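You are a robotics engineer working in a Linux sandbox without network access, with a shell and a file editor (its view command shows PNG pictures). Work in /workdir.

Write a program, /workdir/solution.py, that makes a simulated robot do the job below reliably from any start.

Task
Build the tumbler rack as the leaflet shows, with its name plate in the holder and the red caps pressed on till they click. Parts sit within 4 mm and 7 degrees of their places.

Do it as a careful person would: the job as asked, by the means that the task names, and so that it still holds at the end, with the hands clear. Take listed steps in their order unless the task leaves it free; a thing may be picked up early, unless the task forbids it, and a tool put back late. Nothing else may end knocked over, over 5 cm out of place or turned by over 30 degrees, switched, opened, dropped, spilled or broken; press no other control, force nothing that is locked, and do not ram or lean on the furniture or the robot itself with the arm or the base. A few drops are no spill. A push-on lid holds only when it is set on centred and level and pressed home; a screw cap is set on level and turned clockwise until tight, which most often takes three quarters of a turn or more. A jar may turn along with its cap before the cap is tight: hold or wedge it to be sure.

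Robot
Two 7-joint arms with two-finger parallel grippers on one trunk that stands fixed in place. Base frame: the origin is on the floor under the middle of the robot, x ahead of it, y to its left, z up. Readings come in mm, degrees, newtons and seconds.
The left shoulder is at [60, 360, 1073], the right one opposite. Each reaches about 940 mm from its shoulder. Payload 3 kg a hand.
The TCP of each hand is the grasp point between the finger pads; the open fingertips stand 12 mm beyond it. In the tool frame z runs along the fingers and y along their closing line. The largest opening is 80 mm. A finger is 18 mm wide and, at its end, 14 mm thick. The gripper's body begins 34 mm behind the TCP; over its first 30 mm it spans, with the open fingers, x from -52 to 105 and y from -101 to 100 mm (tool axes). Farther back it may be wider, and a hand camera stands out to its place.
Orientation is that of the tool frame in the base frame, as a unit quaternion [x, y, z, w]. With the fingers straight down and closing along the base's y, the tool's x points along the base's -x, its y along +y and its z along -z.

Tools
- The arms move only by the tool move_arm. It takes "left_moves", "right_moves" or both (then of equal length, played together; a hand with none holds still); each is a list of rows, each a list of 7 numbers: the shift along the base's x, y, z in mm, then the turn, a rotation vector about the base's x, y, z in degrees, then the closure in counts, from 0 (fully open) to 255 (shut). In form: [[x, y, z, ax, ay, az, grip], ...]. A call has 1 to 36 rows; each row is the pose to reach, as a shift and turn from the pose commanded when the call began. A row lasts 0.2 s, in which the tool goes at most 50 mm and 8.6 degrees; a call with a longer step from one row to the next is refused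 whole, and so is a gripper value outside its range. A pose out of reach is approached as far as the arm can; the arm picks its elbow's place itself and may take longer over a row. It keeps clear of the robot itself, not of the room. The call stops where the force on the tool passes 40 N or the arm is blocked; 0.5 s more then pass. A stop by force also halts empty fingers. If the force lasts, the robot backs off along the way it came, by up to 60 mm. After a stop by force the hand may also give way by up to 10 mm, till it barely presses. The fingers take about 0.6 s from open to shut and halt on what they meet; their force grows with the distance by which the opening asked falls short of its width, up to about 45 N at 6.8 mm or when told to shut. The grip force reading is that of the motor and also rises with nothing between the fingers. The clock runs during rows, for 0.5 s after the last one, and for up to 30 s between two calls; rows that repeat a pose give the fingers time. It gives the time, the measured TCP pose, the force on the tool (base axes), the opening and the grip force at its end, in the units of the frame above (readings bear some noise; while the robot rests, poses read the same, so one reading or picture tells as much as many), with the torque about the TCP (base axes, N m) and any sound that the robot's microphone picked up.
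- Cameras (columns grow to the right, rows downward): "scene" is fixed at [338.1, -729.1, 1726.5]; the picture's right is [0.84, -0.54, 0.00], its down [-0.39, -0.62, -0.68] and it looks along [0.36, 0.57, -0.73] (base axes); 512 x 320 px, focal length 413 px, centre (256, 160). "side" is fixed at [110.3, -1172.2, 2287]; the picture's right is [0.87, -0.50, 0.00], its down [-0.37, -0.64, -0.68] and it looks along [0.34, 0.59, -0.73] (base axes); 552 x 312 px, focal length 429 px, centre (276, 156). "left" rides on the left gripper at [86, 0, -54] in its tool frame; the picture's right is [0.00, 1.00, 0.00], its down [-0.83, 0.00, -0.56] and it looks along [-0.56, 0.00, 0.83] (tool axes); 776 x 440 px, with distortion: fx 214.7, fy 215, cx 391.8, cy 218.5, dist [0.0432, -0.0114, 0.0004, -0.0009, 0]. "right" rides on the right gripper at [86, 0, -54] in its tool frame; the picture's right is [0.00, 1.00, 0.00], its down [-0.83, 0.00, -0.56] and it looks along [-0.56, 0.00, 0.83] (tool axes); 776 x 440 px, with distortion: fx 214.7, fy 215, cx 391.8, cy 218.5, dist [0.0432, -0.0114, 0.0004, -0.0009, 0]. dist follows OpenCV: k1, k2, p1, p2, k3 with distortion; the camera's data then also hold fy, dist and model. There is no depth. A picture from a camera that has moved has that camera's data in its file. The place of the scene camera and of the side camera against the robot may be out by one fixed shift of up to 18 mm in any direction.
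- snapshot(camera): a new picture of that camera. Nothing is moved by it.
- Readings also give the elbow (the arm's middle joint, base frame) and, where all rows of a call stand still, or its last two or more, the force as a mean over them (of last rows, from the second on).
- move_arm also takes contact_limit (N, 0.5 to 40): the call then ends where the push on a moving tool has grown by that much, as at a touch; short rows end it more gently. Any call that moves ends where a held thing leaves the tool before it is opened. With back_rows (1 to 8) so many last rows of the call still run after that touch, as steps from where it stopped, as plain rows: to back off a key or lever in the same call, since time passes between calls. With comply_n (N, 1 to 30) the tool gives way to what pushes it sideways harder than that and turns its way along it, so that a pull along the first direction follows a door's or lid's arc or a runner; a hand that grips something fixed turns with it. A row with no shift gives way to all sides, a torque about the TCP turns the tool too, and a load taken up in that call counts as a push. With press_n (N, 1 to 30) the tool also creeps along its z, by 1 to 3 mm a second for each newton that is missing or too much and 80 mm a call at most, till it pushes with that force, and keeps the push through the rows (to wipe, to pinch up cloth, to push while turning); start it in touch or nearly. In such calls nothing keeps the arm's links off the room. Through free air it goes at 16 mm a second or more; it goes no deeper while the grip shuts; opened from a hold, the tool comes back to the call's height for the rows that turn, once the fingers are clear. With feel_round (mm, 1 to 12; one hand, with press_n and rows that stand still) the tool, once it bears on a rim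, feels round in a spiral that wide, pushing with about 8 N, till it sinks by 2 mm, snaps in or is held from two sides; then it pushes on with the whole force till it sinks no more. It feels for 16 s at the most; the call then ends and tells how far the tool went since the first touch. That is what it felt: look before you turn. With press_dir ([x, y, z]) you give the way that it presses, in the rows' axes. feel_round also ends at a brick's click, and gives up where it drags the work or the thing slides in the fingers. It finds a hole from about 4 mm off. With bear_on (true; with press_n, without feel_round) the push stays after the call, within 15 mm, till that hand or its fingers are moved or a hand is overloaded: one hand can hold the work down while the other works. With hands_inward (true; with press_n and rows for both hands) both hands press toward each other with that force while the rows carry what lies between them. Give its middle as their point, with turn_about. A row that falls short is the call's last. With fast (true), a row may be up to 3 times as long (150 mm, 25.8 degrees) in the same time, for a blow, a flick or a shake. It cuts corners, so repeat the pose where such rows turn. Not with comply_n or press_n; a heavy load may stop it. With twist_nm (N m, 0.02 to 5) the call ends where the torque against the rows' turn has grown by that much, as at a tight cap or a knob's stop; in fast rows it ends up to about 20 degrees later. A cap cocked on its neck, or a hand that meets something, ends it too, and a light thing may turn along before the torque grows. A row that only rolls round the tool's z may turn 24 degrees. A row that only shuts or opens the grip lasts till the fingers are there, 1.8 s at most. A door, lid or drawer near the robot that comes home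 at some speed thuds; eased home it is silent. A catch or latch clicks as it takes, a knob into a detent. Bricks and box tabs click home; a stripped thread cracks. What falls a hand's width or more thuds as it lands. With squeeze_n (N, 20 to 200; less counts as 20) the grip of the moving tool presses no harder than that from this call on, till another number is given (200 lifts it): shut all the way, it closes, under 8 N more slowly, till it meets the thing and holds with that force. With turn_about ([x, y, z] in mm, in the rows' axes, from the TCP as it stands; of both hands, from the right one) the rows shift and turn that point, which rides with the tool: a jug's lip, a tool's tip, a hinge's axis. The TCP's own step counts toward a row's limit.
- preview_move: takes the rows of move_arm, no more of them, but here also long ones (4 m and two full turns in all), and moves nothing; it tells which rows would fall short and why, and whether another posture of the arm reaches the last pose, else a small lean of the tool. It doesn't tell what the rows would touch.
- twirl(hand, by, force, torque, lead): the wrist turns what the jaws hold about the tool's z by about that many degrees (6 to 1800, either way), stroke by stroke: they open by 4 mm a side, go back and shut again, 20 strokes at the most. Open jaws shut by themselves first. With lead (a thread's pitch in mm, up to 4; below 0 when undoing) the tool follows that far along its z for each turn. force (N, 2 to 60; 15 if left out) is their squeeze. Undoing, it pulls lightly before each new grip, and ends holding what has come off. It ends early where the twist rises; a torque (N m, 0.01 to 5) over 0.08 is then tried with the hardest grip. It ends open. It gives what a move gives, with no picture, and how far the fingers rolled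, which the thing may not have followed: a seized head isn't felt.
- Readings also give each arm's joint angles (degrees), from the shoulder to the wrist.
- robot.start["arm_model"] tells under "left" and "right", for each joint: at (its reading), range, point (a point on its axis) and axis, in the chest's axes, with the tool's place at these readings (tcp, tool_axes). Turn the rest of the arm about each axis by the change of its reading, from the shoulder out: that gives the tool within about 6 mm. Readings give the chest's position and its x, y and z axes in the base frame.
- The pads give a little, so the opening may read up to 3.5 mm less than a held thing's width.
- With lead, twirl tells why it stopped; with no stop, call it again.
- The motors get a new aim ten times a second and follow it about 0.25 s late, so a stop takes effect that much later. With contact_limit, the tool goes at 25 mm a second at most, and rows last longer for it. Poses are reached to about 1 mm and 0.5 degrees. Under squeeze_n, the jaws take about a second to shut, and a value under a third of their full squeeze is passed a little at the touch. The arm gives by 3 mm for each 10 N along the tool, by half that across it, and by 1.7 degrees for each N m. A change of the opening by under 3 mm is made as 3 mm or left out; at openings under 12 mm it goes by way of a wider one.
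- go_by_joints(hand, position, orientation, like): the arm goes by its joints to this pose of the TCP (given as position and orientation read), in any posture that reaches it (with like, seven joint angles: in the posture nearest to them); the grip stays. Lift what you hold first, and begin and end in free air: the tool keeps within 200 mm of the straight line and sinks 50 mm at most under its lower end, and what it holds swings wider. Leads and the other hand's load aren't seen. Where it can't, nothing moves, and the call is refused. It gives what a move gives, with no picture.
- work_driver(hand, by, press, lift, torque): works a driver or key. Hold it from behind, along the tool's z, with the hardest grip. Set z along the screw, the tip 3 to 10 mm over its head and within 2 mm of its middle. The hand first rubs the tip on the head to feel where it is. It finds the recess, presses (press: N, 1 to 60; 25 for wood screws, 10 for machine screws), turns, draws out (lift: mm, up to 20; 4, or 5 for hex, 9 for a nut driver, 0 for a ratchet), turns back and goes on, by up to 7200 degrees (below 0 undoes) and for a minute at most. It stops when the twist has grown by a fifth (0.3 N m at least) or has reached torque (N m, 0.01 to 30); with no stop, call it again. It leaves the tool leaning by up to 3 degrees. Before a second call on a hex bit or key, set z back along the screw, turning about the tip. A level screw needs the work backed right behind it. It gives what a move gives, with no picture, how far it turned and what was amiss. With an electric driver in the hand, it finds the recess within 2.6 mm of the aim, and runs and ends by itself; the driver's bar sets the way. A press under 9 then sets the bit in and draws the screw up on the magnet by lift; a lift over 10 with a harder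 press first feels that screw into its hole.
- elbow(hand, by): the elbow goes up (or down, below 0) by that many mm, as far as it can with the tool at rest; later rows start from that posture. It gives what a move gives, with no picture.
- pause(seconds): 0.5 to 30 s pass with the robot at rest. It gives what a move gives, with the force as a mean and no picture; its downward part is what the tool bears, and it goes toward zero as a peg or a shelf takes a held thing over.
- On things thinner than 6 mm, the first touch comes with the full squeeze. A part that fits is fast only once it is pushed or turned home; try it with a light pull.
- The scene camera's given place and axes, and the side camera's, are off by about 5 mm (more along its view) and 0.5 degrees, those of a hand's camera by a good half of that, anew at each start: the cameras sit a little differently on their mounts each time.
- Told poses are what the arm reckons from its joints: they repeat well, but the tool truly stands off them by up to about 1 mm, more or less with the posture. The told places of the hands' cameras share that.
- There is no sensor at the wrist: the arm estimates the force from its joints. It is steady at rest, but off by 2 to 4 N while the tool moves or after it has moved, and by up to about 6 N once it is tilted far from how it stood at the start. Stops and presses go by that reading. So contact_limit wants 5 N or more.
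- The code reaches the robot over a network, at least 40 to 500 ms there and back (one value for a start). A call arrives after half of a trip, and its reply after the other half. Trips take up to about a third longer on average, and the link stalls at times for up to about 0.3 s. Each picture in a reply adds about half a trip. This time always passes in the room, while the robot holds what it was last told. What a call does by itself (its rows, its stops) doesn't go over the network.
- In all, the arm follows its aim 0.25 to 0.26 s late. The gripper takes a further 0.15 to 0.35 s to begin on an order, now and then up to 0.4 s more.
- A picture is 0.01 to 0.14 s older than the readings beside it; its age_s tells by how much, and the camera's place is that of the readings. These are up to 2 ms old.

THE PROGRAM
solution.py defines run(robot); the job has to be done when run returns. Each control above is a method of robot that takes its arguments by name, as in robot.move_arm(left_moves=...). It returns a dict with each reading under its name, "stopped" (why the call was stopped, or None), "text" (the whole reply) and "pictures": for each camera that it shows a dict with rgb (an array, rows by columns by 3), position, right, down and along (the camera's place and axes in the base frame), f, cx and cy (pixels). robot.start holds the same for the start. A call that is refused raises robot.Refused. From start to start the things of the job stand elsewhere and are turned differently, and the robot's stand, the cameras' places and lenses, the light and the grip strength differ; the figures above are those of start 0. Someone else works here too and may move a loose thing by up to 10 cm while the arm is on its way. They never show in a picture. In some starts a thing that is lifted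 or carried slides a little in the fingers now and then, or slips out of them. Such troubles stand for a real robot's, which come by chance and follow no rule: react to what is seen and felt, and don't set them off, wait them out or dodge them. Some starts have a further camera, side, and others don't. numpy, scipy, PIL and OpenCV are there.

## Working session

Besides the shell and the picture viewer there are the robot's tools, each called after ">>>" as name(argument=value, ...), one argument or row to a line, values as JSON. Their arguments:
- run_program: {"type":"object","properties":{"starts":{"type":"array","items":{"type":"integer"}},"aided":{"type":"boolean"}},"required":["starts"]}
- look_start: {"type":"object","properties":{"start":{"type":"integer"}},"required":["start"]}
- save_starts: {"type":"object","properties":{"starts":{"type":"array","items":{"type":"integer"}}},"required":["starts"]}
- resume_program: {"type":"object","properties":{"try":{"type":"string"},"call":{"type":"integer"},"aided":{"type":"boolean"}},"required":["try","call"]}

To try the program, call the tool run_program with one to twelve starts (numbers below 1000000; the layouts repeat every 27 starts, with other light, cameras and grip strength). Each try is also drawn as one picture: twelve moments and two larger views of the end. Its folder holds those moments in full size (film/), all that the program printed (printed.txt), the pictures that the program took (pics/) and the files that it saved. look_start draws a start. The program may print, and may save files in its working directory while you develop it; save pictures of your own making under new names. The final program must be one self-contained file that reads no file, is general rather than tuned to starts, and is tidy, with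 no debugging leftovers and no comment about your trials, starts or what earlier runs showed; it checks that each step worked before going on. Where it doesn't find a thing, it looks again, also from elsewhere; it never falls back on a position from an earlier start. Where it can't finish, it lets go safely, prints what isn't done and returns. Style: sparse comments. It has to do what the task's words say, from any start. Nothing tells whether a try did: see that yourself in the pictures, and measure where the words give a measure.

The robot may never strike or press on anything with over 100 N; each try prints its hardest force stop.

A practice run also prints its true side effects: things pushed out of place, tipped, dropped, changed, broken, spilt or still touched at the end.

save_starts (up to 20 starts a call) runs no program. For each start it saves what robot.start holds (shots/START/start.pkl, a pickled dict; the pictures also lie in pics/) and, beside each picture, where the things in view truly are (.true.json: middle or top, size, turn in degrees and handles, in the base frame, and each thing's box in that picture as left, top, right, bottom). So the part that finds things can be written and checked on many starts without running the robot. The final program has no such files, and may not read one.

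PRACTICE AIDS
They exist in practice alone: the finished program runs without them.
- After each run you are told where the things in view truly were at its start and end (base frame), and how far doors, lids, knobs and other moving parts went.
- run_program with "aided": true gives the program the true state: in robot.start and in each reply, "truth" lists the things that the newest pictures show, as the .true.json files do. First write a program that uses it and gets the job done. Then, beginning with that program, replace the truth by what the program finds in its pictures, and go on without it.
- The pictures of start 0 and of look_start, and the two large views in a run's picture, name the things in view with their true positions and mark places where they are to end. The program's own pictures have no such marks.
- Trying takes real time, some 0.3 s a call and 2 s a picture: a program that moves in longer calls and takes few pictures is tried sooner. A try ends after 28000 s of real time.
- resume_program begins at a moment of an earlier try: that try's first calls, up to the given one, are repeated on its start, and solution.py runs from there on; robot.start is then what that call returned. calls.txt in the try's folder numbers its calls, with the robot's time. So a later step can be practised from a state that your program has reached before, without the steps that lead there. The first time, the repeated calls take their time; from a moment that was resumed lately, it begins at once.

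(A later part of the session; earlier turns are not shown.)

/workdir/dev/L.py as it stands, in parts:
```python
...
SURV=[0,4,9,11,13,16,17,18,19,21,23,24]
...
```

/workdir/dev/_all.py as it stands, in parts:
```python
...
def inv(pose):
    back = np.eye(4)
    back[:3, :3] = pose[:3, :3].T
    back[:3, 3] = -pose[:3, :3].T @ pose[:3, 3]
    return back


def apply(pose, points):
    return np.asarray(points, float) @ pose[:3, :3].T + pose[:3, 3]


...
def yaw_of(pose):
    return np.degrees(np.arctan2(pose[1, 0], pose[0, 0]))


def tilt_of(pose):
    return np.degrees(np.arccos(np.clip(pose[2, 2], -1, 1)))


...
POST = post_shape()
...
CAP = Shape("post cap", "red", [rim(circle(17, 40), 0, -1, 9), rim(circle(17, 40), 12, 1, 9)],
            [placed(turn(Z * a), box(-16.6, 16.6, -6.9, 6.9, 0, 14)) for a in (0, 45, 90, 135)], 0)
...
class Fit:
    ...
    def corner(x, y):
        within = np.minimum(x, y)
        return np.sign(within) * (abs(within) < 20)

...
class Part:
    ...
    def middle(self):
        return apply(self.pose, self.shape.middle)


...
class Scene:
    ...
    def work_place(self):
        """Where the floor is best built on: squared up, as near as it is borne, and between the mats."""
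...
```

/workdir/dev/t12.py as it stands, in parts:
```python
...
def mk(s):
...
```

```bash
cd /workdir && sed -n 96,215p runs/019_start19/log.txt | sed -e 's/  */ /g' -e 's/\[ /[/g' | cut -c1-330
```

```text
 held 0.86 [85.9] 24 [0.5 0.6 -0.7 0.1 -1.1 -0.7] [2.1 0.3 2.4 0.7 2.2 0.8] [0. 0.1 -0. ]
 #75 t350 r 2 [705.1 46. 787.1] [0. 1. -12.] err [-0.2 0.4 0.3 -0.2 0.1 -0.2] F [-0.2 -0.6 0.5] gap 32.40 q [35 62 -4 64 5 56 42] 
 #76 t351 r 2 [705.1 46. 774.1] [0. 1. -12.] err [0.9 -0.3 3.3 0.3 -0.4 0.3] F [-1.3 -2.1 6.6] gap 32.40 q [34 62 -4 64 6 54 41] {'contact_limit': 10} 
 lowered [1. -0.3 0.3 0.3 -0.4 0.3]
 #77 t353 r 1 [706. 45.7 777.4] [1. 1. -11.] err [0. 0. 0. 0. -0. 0.] F [0. -1. 0.2] gap 45.60 q [34 62 -4 64 5 54 41] 
 #78 t354 r 4 [705.9 45.2 842.4] [1. 1. -11.] err [-1.1 -0.2 -3.8 -0.1 0.5 0. ] F [-0.6 0.6 0.3] gap 45.60 q [34 56 -4 66 5 58 41] 
MARK 78 726 s real
PLAN post cap left 2.11 from [704.7 46.8 764. ] yaw 4.0 tilt 0.0 to [814.2 172.6 844. ] yaw 4.0 tilt 0.0 seat grasp [0. 0. 13.8] (34, 52) [-0. -0. 0. -71.] [-0. -0. 0. -71.] 84.41 30.09
 #79 t360 r 16 [540. -430. 1010.] [0. -0. 0.] err [0.2 -0.1 -0.1 0.1 -0.2 -0.5] F [1.4 -0.6 -0.9] gap 45.60 q [10 -7 -18 136 -2 51 -6] 
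 #82 t364 l 13 [704.7 46.8 832.8] [-0. -0. -71.] err [0. -0.3 -0. -0.1 -0.1 0. ] F [1. 0.9 0.5] gap 51.80 q [40 48 -18 84 17 50 -54] 
 view #83 left
 confirm post cap 0.90 20 0.98 [0.4 -0.1 -0.1 0. 0. -0. ]
 #84 t365 l 3 [705.1 46.6 799.9] [0. 0. -71.] err [0.7 0.7 -0.4 -0.1 -0.1 0. ] F [1.4 1.3 -0.6] gap 51.80 q [39 52 -16 83 18 48 -55] 
 #85 t367 l 2 [705.1 46.6 777.8] [0. 0. -71.] err [-0.8 0.1 0.2 -0.1 -0.1 0. ] F [0.7 -0.3 -0.4] gap 51.80 q [40 54 -17 83 20 46 -56] {'contact_limit': 8} 
 #86 t369 l 1 [704.9 46.7 777.8] [-0. -0. -71.] err [0. -0.1 -0.4 -0.2 0.3 -0.1] F [0.3 0.7 -0.4] gap 32.60 q [39 54 -17 82 20 47 -56] 
 #87 t370 l 3 [704.9 46.6 805.7] [-0. 0. -71.] err [-0.1 -0.2 -0.2 -0.1 0.2 -0.1] F [1. 1.2 -0.3] gap 32.60 q [40 51 -18 83 19 49 -55] 
 plan post cap left 0.91 from [704.7 46.4 792. ] yaw 4.0 tilt 0.3 to [814.2 172.6 844. ] yaw 4.0 tilt 0.0 seat grasp [-0. 0. 13.5] (33, 80.0) [-0. 0. 0. -71.] [-0. -0. 0. -71.] 86.79 30.35
 #89 t373 l 12 [814.2 172.6 888.5] [-0. -0. -71.] err [0.3 -0. 0.4 0. 0.1 0.1] F [1.2 0.5 -1.1] gap 32.60 q [24 57 -17 60 16 66 -64] 
 #90 t374 l 1 [814.2 172.6 878.5] [-0. -0. -71.] err [-0. 0.1 0.2 0. 0.1 0.1] F [-0.3 0.7 0.2] gap 32.40 q [24 57 -17 60 16 65 -64] {'contact_limit': 9} 
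 view #91 left
 register left 0.88 800 [0.1 -0.1 -0.2 -0. -0.1 0.2]
 held 0.96 [95.8] 24 [1.1 -0.1 -2.1 -0. -3.4 0.7] [1.9 0.3 2.2 0.7 2. 0.8] [-0. -0. 0.]
 #92 t376 l 2 [814.3 171.7 869.2] [3. 1. -70.] err [-0. -0.5 0. -0.1 -0.1 0.1] F [0.8 0.7 0.1] gap 32.60 q [25 60 -18 56 14 68 -61] 
 #93 t378 l 2 [814.3 171.7 852.2] [3. 1. -70.] err [0.5 -0.4 7. 0.2 -0.2 -0.1] F [1.5 1.1 1.5] gap 32.60 q [26 61 -20 56 16 67 -62] {'contact_limit': 10} stopped in row 2 (left hand): the force on the tool changed by as much as was asked; the commanded pose now lies on the row's line, as far along as the tool got
 lowered [0.5 -0.4 4. 0.2 -0.2 -0.1]
 #94 t380 l 8 [814.8 171.3 859.2] [3. 1. -70.] err [1. -0.8 -1.8 -0.5 0.1 0. ] F [-6.5 2.6 29.7] gap 32.60 q [25 62 -20 55 16 67 -62] {'press_n': 30.0, 'press_dir': [0, 0, -1]} heard: snap
 pressed [1.5 -1.3 2.2 -0.4 -0.2 -0.1] False
 #95 t382 l 1 [815.1 171.1 858.7] [3. 1. -70.] err [0.8 0.4 -1.3 -0.5 0.2 0.2] F [0.6 1.1 -0.6] gap 45.60 q [25 62 -19 55 16 67 -62] 
 #96 t383 l 4 [816. 171.5 922.4] [3. 1. -70.] err [-1.8 0.8 -20.4 0.9 0.1 -0.2] F [1.9 1.6 -0.2] gap 45.60 q [25 58 -20 55 14 71 -61] 
 view #97 left
 register left 0.87 915 [0.2 0.3 -0.5 -0.1 -0.2 -0.1]
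 inspect post cap 0.88 30 1.00 [-0. -0.7 0.4 0.1 -0.1 0. ]
MARK 97 783 s real
PLAN post cap right 3.59 from [815.9 -260.7 748.4] yaw -8.9 tilt 0.1 to [830.5 -62.2 844. ] yaw -11.0 tilt 0.0 seat grasp [0. 0. 16.2] (34, 52) [12. -16. 0. 36.] [11. -17. 0. 34.] 87.08 43.50
 #98 t390 l 15 [540. 430. 1010.] [0. -0. 0.] err [0.3 -0.2 0.3 0. -0.2 -0.1] F [0.6 1.2 -0.2] gap 45.60 q [36 -9 -43 136 -8 51 -3] 
 #101 t394 r 11 [815.9 -260.7 819.6] [12. -16. 36.] err [0.6 0.6 0.4 0.3 0.1 -0.4] F [-1.2 0.4 0.2] gap 52.60 q [6 50 1 86 20 28 -46] 
 view #102 right
 confirm post cap 0.92 32 1.00 [0.2 0.6 -0.5 0.1 -0.1 -0. ]
 #103 t395 r 3 [816. -260.1 784. ] [12. -16. 36.] err [-0. 0.3 0.4 0.3 0.3 -0.5] F [-1.4 1. 0.7] gap 52.60 q [6 54 2 85 20 25 -46] 
 #104 t397 r 2 [816. -260.1 764.2] [12. -16. 36.] err [-0. -0.1 -0.2 -0.1 -0.4 0.4] F [-2.2 0.2 0.4] gap 52.60 q [5 57 2 84 20 23 -48] {'contact_limit': 8} 
 #105 t398 r 1 [816. -260.1 764.1] [12. -16. 36.] err [-0. -0.2 -0.2 -0.1 -0.3 0.3] F [-2.2 0.2 0.3] gap 32.40 q [5 57 2 84 20 23 -48] 
 #106 t400 r 3 [816. -260.2 792. ] [12. -17. 36.] err [-0.7 -0. -0.3 0. -0.1 0.2] F [-1.6 1.8 0.3] gap 32.40 q [6 53 2 86 20 25 -47] 
 plan post cap right 0.72 from [815.5 -260.1 775.8] yaw -8.9 tilt 0.3 to [830.5 -62.2 844. ] yaw -11.0 tilt 0.0 seat grasp [-0.1 -0.1 15.9] (32, 80.0) [12. -17. 0. 36.] [11. -17. 0. 34.] 93.83 44.19
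 #108 t403 r 14 [830.3 -62.3 890.9] [11. -17. 34.] err [0.3 -0.4 0.1 -0.4 -0.1 0.3] F [-0.9 1.6 2.3] gap 32.40 q [25 54 -6 68 14 39 -22] 
 #109 t404 r 1 [830.3 -62.3 880.9] [11. -17. 34.] err [0.4 -0.4 0.1 0.1 0.1 -0.2] F [-0.6 0.5 1.4] gap 32.40 q [24 55 -6 68 15 38 -22] {'contact_limit': 9} 
 view #110 right
 register right 0.85 636 [0.1 -0.1 -0.1 0.1 -0. -0.1]
 held 0.94 [94.2] 28 [-1.1 0.3 1.1 6.1 0.7 16.1] [1.6 0.4 2. 0.7 2.5 0.8] [-0. 0.1 0. ]
 plan post cap right 0.69 from [831.7 -61.6 864.4] yaw -28.4 tilt 0.7 to [830.3 -62.8 844. ] yaw -26.1 tilt 0.0 seat grasp [-0.5 -1.6 16.6] (32, 80.0) [12. -17. 0. 34.] [12. -17. 0. 36.] 45.22 47.12
 #112 t406 r 1 [829.2 -64. 891.6] [12. -17. 36.] err [-0.3 0.3 -0.2 -0.4 0.1 0.2] F [-0.3 0.9 1. ] gap 32.40 q [24 54 -5 69 15 38 -25] 
 #113 t407 r 1 [829.2 -64. 881.6] [12. -17. 36.] err [-0.1 0.4 -0.5 -0.3 -0. 0.3] F [-0.4 2. -0.3] gap 32.40 q [24 55 -5 69 15 37 -25] {'contact_limit': 9} 
 #115 t410 l 11 [695.9 71.9 921.5] [-21. -21. -45.] err [0.1 -0.5 0.6 -0.2 -0. -0.1] F [0.3 1.5 -1. ] gap 79.40 q [41 30 -16 109 53 20 -63] 
 view #116 left
 view #117 right
 register left 0.85 942 [0.8 -0.9 0.4 -0. 0.1 0. ]
 register right 0.86 653 [-1.1 0.7 -0.8 -0. -0.2 0.2]
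 held 0.86 [79.9 91.7] 51 [0.6 0.2 -1.3 -5.9 -2. -16.2] [0.6 0.4 0.5 0.7 1.1 0.8] [0. 0. 0.1 -0.1 0.1 -0.1]
 plan post cap right 0.76 from [829.5 -63. 865.9] yaw -8.6 tilt 1.9 to [830.2 -62.5 844. ] yaw -11.0 tilt 0.0 seat grasp [0.2 -0.6 15.6] (32, 80.0) [12. -17. 0. 37.] [11. -16. 0. 34.] 48.07 41.16
 #118 t415 l 13 [540. 430. 1010.] [0. -0. 0.] err [-0.4 -0.5 -0.4 -0.1 -0.2 -0.2] F [0.5 0.3 -0.9] gap 79.40 q [39 -9 -47 136 -8 51 -2] 
 #120 t416 r 1 [830.2 -63.1 890.6] [11. -16. 34.] err [-0. -0.5 0.2 -0. -0.2 -0.1] F [-1. -0.2 -0.4] gap 32.40 q [25 55 -6 67 14 41 -22] 
 #121 t417 r 1 [830.2 -63.1 880.6] [11. -16. 34.] err [-0.1 -0.3 0.2 -0. -0.2 -0.1] F [-1.2 1.5 0.8] gap 32.40 q [24 56 -6 66 14 40 -22] {'contact_limit': 9} 
 #123 t420 l 11 [735.1 101.7 922.2] [-26. -15. -60.] err [0.4 -0.8 0.6 -0.1 0.1 0.3] F [-1.1 1.3 1.3] gap 79.40 q [35 34 -18 100 55 35 -81] 
 view #124 left
 view #125 right
 register left 0.84 1012 [0.7 -1.4 -0.2 -0.1 0.1 -0.1]
 register right 0.85 638 [-0.8 1. -0.2 -0. -0.1 0.1]
 held 0.82 [72.4 89.5] 50 [-0.2 -0.1 0.1 -0. 0. -0.1] [0.6 0.4 0.5 0.7 1.2 0.8] [0. -0. 0.1 -0.1 0.1 -0.1]
 #126 t422 r 2 [829.9 -63.2 873.7] [11. -16. 34.] err [0.1 0.2 0. 0. -0.1 -0. ] F [-1.9 0.7 1.4] gap 32.40 q [24 56 -6 66 14 39 -22] 
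 #127 t423 r 2 [829.9 -63.2 856.7] [11. -16. 34.] err [1. 0.2 4.4 -0. 0. -0. ] F [-1.3 1.9 6.3] gap 32.40 q [24 58 -6 65 14 39 -22] {'contact_limit': 10} 
 lowered [1. 0.2 1.4 -0. 0. -0. ]
 #128 t426 r 8 [830.9 -63. 861.1] [11. -16. 34.] err [2.6 1.1 -2.6 0.5 -0.9 0.2] F [-5.6 -0.2 28.9] gap 32.40 q [24 59 -5 65 14 38 -22] {'press_n': 30.0, 'press_dir': [0, 0, -1]} heard: snap
 pressed [3.9 1.4 -1.2 0.5 -0.9 0.1] False
 #129 t428 r 1 [833.5 -61.9 858.5] [11. -17. 35.] err [0.4 0. 0.5 0.1 0.1 -0.1] F [-1.1 1.1 -0.2] gap 45.40 q [24 58 -5 65 14 38 -22] 
 #130 t429 r 4 [833.9 -61.8 924. ] [11. -17. 34.] err [-4. -1.5 -23.8 -0.4 1.3 0. ] F [-0.6 0.3 -0.1] gap 45.40 q [24 54 -5 66 13 42 -21] 
 view #131 right
 register right 0.87 618 [0.2 0.2 -0.5 0. 0. -0.1]
 inspect post cap 0.85 29 1.00 [0.2 -0. 0.3 0.6 -0.5 0. ]
MARK 131 876 s real
PLAN post cap right 2.22 from [814.6 -319.6 748.5] yaw -7.6 tilt 0.0 to [578.3 156.4 844. ] yaw -11.0 tilt 0.0 seat grasp [0. 0. 13.8] (34, 52) [-0. -0. 0. 142.] [0. 0. -0. 139.] 43.68 75.58
 #132 t433 l 13 [540. 430. 1010.] [0. -0. 0.] err [-0.4 0.4 0.5 -0.2 0.1 -0. ] F [1.7 0.6 0.1] gap 79.40 q [39 -9 -47 135 -8 51 -2] 
 #135 t438 r 19 [814.6 -319.6 817.4] [-0. -0. 142.] err [0.7 -0.1 1.4 0.3 0. 0.1] F [-0.8 -0.6 0.1] gap 52.30 q [-4 56 10 69 -10 55 -135] 
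 view #136 right
 confirm post cap 0.94 34 1.00 [-0.2 -0.8 -0.3 0.1 0.1 -0. ]
 #137 t440 r 3 [814.4 -320.4 784.3] [0. 0. 142.] err [-0.6 0.3 0.6 0.2 -0.1 0.1] F [-1.1 1.1 0.3] gap 52.30 q [-4 60 10 68 -11 53 -135] 
 #138 t441 r 2 [814.4 -320.4 762.1] [0. 0. 142.] err [0.6 -0.1 -0.4 0.2 0. 0.1] F [-0.4 0.5 -0.2] gap 52.30 q [-4 63 10 66 -11 52 -135] {'contact_limit': 8} 
 #139 t443 r 1 [814.6 -320.5 762. ] [0. 0. 142.] err [0.6 -0.3 0. -0.3 -0.2 0.2] F [-0.3 -1.2 -0.4] gap 32.40 q [-3 63 10 67 -11 51 -134] 
 #140 t444 r 3 [814.7 -320.6 790. ] [0. 0. 142.] err [0.1 -0. 0.7 -0.2 -0.1 0.1] F [0.6 0.7 -0.2] gap 32.40 q [-3 59 8 68 -9 53 -135] 
 plan post cap right 0.55 from [814.1 -320.1 777. ] yaw -7.6 tilt 0.2 to [578.3 156.4 844. ] yaw -11.0 tilt 0.0 seat grasp [0.8 -0.4 13.7] (32, 80.0) [-0. -0. 0. 143.] [-0. -0. 0. 139.] 47.46 75.59
 #142 t451 r 28 [579. 155.8 888.7] [-0. -0. 139.] err [0.5 0.1 -0.2 -0.1 0.1 -0.3] F [-0.5 0. -0.9] gap 32.40 q [35 45 14 79 -12 57 -88] 
 #143 t452 r 1 [579. 155.8 878.7] [-0. -0. 139.] err [-0.3 -0. 0.4 -0. 0. -0.3] F [-0.5 1.1 1.1] gap 32.40 q [35 46 14 80 -12 56 -88] {'contact_limit': 9} 
 view #144 right
 register right 0.78 327 [-0.6 -1.4 -0.2 -0. 0.1 -0.3]
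 held 0.88 [87.8] 26 [0.1 0.6 0.1 0.1 -1.2 -0. ] [2. 0.3 2.2 0.7 2.1 0.8] [-0.1 -0.1 -0. ]
 #145 t453 r 2 [579.3 155.8 871.8] [-1. -1. 139.] err [0.3 -0.2 -0.5 0.1 -0.1 0. ] F [-1.7 -0.4 -0.5] gap 32.40 q [35 47 13 80 -13 55 -87] 
 #146 t455 r 2 [579.3 155.8 854.8] [-1. -1. 139.] err [0.7 1. 4.3 0.2 -0. 0.2] F [-2.2 -0.5 6.6] gap 32.40 q [35 48 13 79 -13 54 -87] {'contact_limit': 10} 
 lowered [0.7 1.1 1.3 0.2 -0. 0.2]
 #147 t457 r 8 [580. 156.8 859.1] [-1. -1. 139.] err [0.3 0.6 -2.9 -0.1 -0.3 -0.3] F [-6.6 -6.5 30.5] gap 32.40 q [36 48 13 79 -14 54 -86] {'press_n': 30.0, 'press_dir': [0, 0, -1]} heard: snap
 pressed [1. 1.6 -1.6 0.1 -0.3 -0.1] False
 #148 t459 r 1 [580.3 157.4 856.2] [-1. -1. 139.] err [0.3 0. 0. 0. -0. -0.1] F [-0.4 -0.3 -0.7] gap 45.10 q [36 48 13 79 -14 54 -86] 
 #149 t461 r 4 [580.5 157.3 921.2] [-1. -1. 139.] err [-1.4 -1.6 -18.9 -0.2 0.6 0.6] F [-0.5 -0.4 -0.7] gap 45.10 q [35 44 14 79 -13 58 -88] 
 view #150 right
 register right 0.82 333 [0.2 0.5 0.2 -0. 0. 0.1]
 inspect post cap 0.93 30 1.00 [0.1 -0.1 0.4 1.1 1.4 -0. ]
MARK 150 934 s real
SETBACK no way is found to bring a post cap to its place
MARK 150 936 s real
SETBACK no way is found to bring a post cap to its place
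MARK 150 938 s real
SETBACK no way is found to bring a post cap to its place
MARK 150 940 s real
SETBACK no way is found to bring a post cap to its place
 #151 t476 r 27 [540. -430. 1010.] [0. -0. 0.] err [0.1 -0.1 0.2 0.1 0. -0. ] F [0. -1.2 -1.8] gap 45.10 q [4 -6 -13 136 -2 51 -7] 
```

```bash
cd /workdir && cat dev/t12.py; cat dev/reg.sh; cat dev/t10.py; cat dev/t22.py
```

```text
from L import *
SH={q.name:q for q in (POST,CAP,PLATE)+PANELS}
def mk(s):
    sc=Scene(None)
    if s in SURV:
        d=pickle.load(open('scene%d.pkl'%s,'rb')); sc.__dict__.update(d); sc.loose=[Part(SH[n],p) for n,p in d['loose']]; return sc
    T=truth(s); f=[t for t in T if t['name']=='rack floor'][0]; sc.floor=upright(*f['centre'][:2],740,f['yaw']+90)@shift(7)
    sc.loose=[Part(SH[x['name']],upright(*x['centre'][:2],x['foot_top_z'][0]+(6 if x['tilt']>5 else 0),x['yaw'])) for x in T if x is not f]
    pl=[p for p in sc.loose if p.shape is PLATE][0]; sc.mats['right']=pl.pose@turn(Z*180)@inv(PLATE_SLOT)
    P=[p for p in sc.loose if p.shape in PANELS]; m=np.mean([p.middle for p in P],0); sc.mats['left']=upright(m[0],m[1],740,yaw_of(P[0].pose))
    sh=50*round((pl.middle[1]+285)/50); sc.corner=shift(540,-500+sh,740)
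    sc.ground = join([placed(sc.corner, box(0, 800, 0, 1250, -60, 0))]+ [placed(mat, MAT.boxes) for mat in sc.mats.values()])
    sc.fixtures = join([placed(sc.mats["left"], COMBS),placed(sc.mats["right"], NESTS), placed(sc.corner, FURNITURE)])
    return sc
def why(sc,q):
    R=[]
    for g in grasps(q.shape):
        for h in HANDS:
            T=q.pose@g.pose; r=spare_reach(h,T)
            if r<-25 or abs(wrist_angles(h,T)[1])>156: continue
            B=placed(T,hand_boxes(g.opening)); O=join([sc.ground,sc.screens(q)]); c=clearance(B,O)
            R.append((min(c,(r-5)/3),c,r,g,B,O,T))
    for _,c,r,g,B,O,T in sorted(R,key=lambda x:-x[0])[:2]:
        print('     why clear %.1f reach %.0f pitch %.0f open %d'%(c,r,np.degrees(np.arcsin(-g.pose[2,0])),g.opening),T[:3,2],[(i,j) for i in range(len(B)) for j in range(len(O)) if clearance(B[i:i+1],O[j:j+1])<.5])
NO={h:[] for h in HANDS}
if __name__=='__main__':
  t=time.time(); print([len(grasps(s)) for s in SH.values()],time.time()-t)
  for s in [int(a) for a in sys.argv[1:]]:
    sc=mk(s); sc.floor=sc.work_place(); t=time.time(); out=[]
    for sh in (PLATE,POST,*PANELS,CAP):
        out.append('|')
        while any(p.shape is sh for p in sc.loose):
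            P=Planner(sc,sh,NO); cost,p=cheapest(P.picks([q for q in sc.loose if q.shape is sh],P.onward))
            if p is None and len(out)<40:
                cost,p=cheapest(P.shoves(sc.at_hand(sh)))
                if p: out.append('SHOVE%s->%s:%.0f'%(p.part.middle[:2].round(),p.target[:2,3].round(),cost)); p.part.pose=p.target; continue
            if p is None: why(sc,[q for q in sc.loose if q.shape is sh][0]); out.append('FAIL%s'%[q.middle.round() for q in sc.loose if q.shape is sh]); break
            g=p.grasp.pose; pitch=np.degrees(np.arcsin(-g[2,0]))
            out.append('%s%.0f%s:%.0f%s'%(p.hand[0],pitch,'@%.0f'%abs(g[0,3]) if sh in PANELS and abs(g[0,3])>1 else '',cost,'*'*P.seats.index(p.seat) if p.seat else 'H' if p.next_grasp else 'S'))
            if p.next_grasp: p=p._replace(seat=P.seats[0])
            if p.seat: p.seat.filled=True; sc.loose.remove(p.part)
            else: p.part.pose=p.target
    print(s,sc.floor[:2,3].round(),round(yaw_of(sc.floor)),'%.0fs'%(time.time()-t),*out,flush=True)
cd /workdir/dev; python3 -c "import L"; export OMP_NUM_THREADS=1 OPENBLAS_NUM_THREADS=1
(python3 t10.py 0 4 9 11 13 16 > /tmp/a.txt & sleep 1;  python3 t10.py 17 18 19 21 23 24  > /tmp/b.txt; wait); cat /tmp/a.txt /tmp/b.txt | grep -e RES -e " not" -e Error
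from L import *
import _all
C=pickle.load(open('calib2.pkl','rb'))
for s in [int(a) for a in sys.argv[1:]]:
    D=dl('007_start%d'%s); V=[mkview(d,MOUNT) for d in D]; T=truth(s)
    for v,d in zip(V,D): v.hand,v.tool=d['hand'],d['tool']
    _all.calibrate=lambda x:(*C[s],0)
    print('START',s); t=time.time()
    sc=Scene(None); sc.map_table(V)
    W={h:[v for v in V if v.hand==h] for h in HANDS}
    sc.find_in_stands(W); sc.find_scattered(POST,W["right"],sc.mats["right"][:3,3],330); sc.find_scattered(CAP,W["right"],sc.mats["right"][:3,3],330)
    print('RES',s,'%.0fs'%(time.time()-t),[sc.missing(x) for x in (PLATE,POST,*PANELS,CAP)],np.array([min([norm(p.middle-x['centre']) for p in sc.loose if p.shape.name==x['name']],default=99) for x in T if x['name']!='rack floor']).round(0).astype(int),[(round(tilt_of(p.pose))) for p in sc.loose if tilt_of(p.pose)>2],[x['tilt'] for x in T if x['tilt']>1])
    pickle.dump(dict(floor=sc.floor,mats=sc.mats,corner=sc.corner,ground=sc.ground,fixtures=sc.fixtures,loose=[(p.shape.name,p.pose) for p in sc.loose]),open('scene%d.pkl'%s,'wb'))
from L import *
LOG.file=sys.stdout
V={n:vw('014',n) for n in (82,83,85,86,88,89,92,94,99,101)}
sc=mkscene(V[82].state)
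sc.fixtures = join(map(placed, (sc.mats["left"], sc.mats["right"], sc.corner), (COMBS, NESTS, FURNITURE)))
m=mark('011_start15',32); sc.loose=[p for p in sc.loose if p.shape not in (LOWER,UPPER)]+[p for p in m.loose if p.shape in (LOWER,UPPER)]
for sh,ns in ((WALL,(82,85,88,94)),(PLATE,(83,86,99,92)),(POST,(83,86,99,92)),(CAP,(83,86,101,92))):
    t=time.time(); sc.find_scattered(sh,[V[n] for n in ns],np.array([700,-200 if sh is not WALL else 300]),300); print(sh.name,time.time()-t)
```

```bash
cd /workdir/dev && cat > t27.py <<'E'
from t12 import *
sc=mk(21); sc.floor=sc.work_place()
print(sc.corner[:3,3], sc.mats['right'][:3,3], yaw_of(sc.mats['right']))
for p in sc.loose:
    if p.shape in (CAP,POST): print(p.shape.name,p.middle,tilt_of(p.pose))
for s in SURV:
    sc=mk(s); print(s, sc.corner[:2,3], sc.mats['right'][:2,3].round(), round(yaw_of(sc.mats['right'])), [tuple(p.middle[:2].round().astype(int)) for p in sc.loose if p.shape is CAP], [tuple(apply(inv(sc.mats['right']),p.middle)[:2].round().astype(int)) for p in sc.loose if p.shape is CAP])
E
python3 t27.py | sed 's/np.int64//g'; ls ../shots/21/pics
```

```text
[ 542.   -499.04  740.  ] [ 774.34 -285.04  739.96] 0.08895677046709577
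corner post [ 853.41 -429.79  792.74] 0.34539642600213394
corner post [ 772.87 -275.44  801.24] 0.29392234546322443
corner post [ 937.98 -327.38  792.74] 0.3095126506246071
corner post [ 866.06 -253.52  801.77] 0.020918544376264996
post cap [ 762.09 -355.45  754.75] 0.0582546742032305
post cap [ 808.61 -200.01  755.12] 0.05739358715893608
post cap [ 762.04 -422.39  753.21] 20.28988148786604
post cap [ 924.19 -412.69  754.44] 26.283485505946466
0 [ 542.   -499.18] [ 775. -285.] 0 [((807), (-367)), ((775), (-254)), ((775), (-192)), ((769), (-426))] [((32), (-82)), ((1), (31)), ((1), (93)), ((-5), (-141))]
4 [ 542.  -447.6] [ 790. -226.] -1 [((789), (-319)), ((819), (-110)), ((780), (-249)), ((929), (-298))] [((0), (-93)), ((28), (115)), ((-10), (-23)), ((140), (-71))]
9 [ 542.   -499.29] [ 778. -285.] -3 [((768), (-231)), ((789), (-171)), ((809), (-422)), ((908), (-323))] [((-13), (54)), ((6), (115)), ((36), (-135)), ((131), (-32))]
11 [ 540.   -497.46] [ 774. -283.] 0 [((775), (-315)), ((816), (-422)), ((775), (-253)), ((794), (-175))] [((1), (-32)), ((42), (-139)), ((1), (30)), ((20), (108))]
13 [ 542.   -498.79] [ 774. -285.] 0 [((774), (-378)), ((781), (-303)), ((919), (-360)), ((774), (-254))] [((0), (-93)), ((7), (-18)), ((145), (-75)), ((0), (31))]
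16 [ 538.   -499.29] [ 772. -285.] 0 [((793), (-376)), ((760), (-243)), ((834), (-438)), ((763), (-429))] [((21), (-90)), ((-12), (42)), ((62), (-152)), ((-9), (-143))]
17 [ 542.   -498.26] [ 775. -284.] 0 [((761), (-304)), ((798), (-406)), ((775), (-191)), ((775), (-253))] [((-14), (-20)), ((23), (-122)), ((0), (93)), ((0), (31))]
18 [ 542.   -547.44] [ 773. -333.] 0 [((774), (-426)), ((781), (-361)), ((783), (-487)), ((912), (-443))] [((0), (-93)), ((8), (-27)), ((9), (-154)), ((138), (-110))]
19 [ 542.   -447.82] [ 787. -240.] -1 [((815), (-319)), ((788), (-209)), ((816), (-260)), ((929), (-365))] [((29), (-79)), ((0), (31)), ((29), (-20)), ((144), (-122))]
21 [ 542.   -499.04] [ 774. -285.] 0 [((762), (-355)), ((809), (-200)), ((762), (-422)), ((924), (-413))] [((-12), (-70)), ((34), (85)), ((-13), (-137)), ((150), (-128))]
23 [ 548.   -598.33] [ 775. -384.] 0 [((775), (-292)), ((775), (-478)), ((776), (-381)), ((934), (-438))] [((1), (93)), ((0), (-94)), ((1), (3)), ((159), (-54))]
24 [ 540.   -498.31] [ 774. -284.] 0 [((821), (-319)), ((783), (-225)), ((779), (-422)), ((920), (-303))] [((47), (-35)), ((9), (59)), ((5), (-138)), ((147), (-19))]
000_left.json
000_left.png
000_left.true.json
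000_right.json
000_right.png
000_right.true.json
000_scene.json
000_scene.png
000_scene.true.json
000_side.json
000_side.png
000_side.true.json
```

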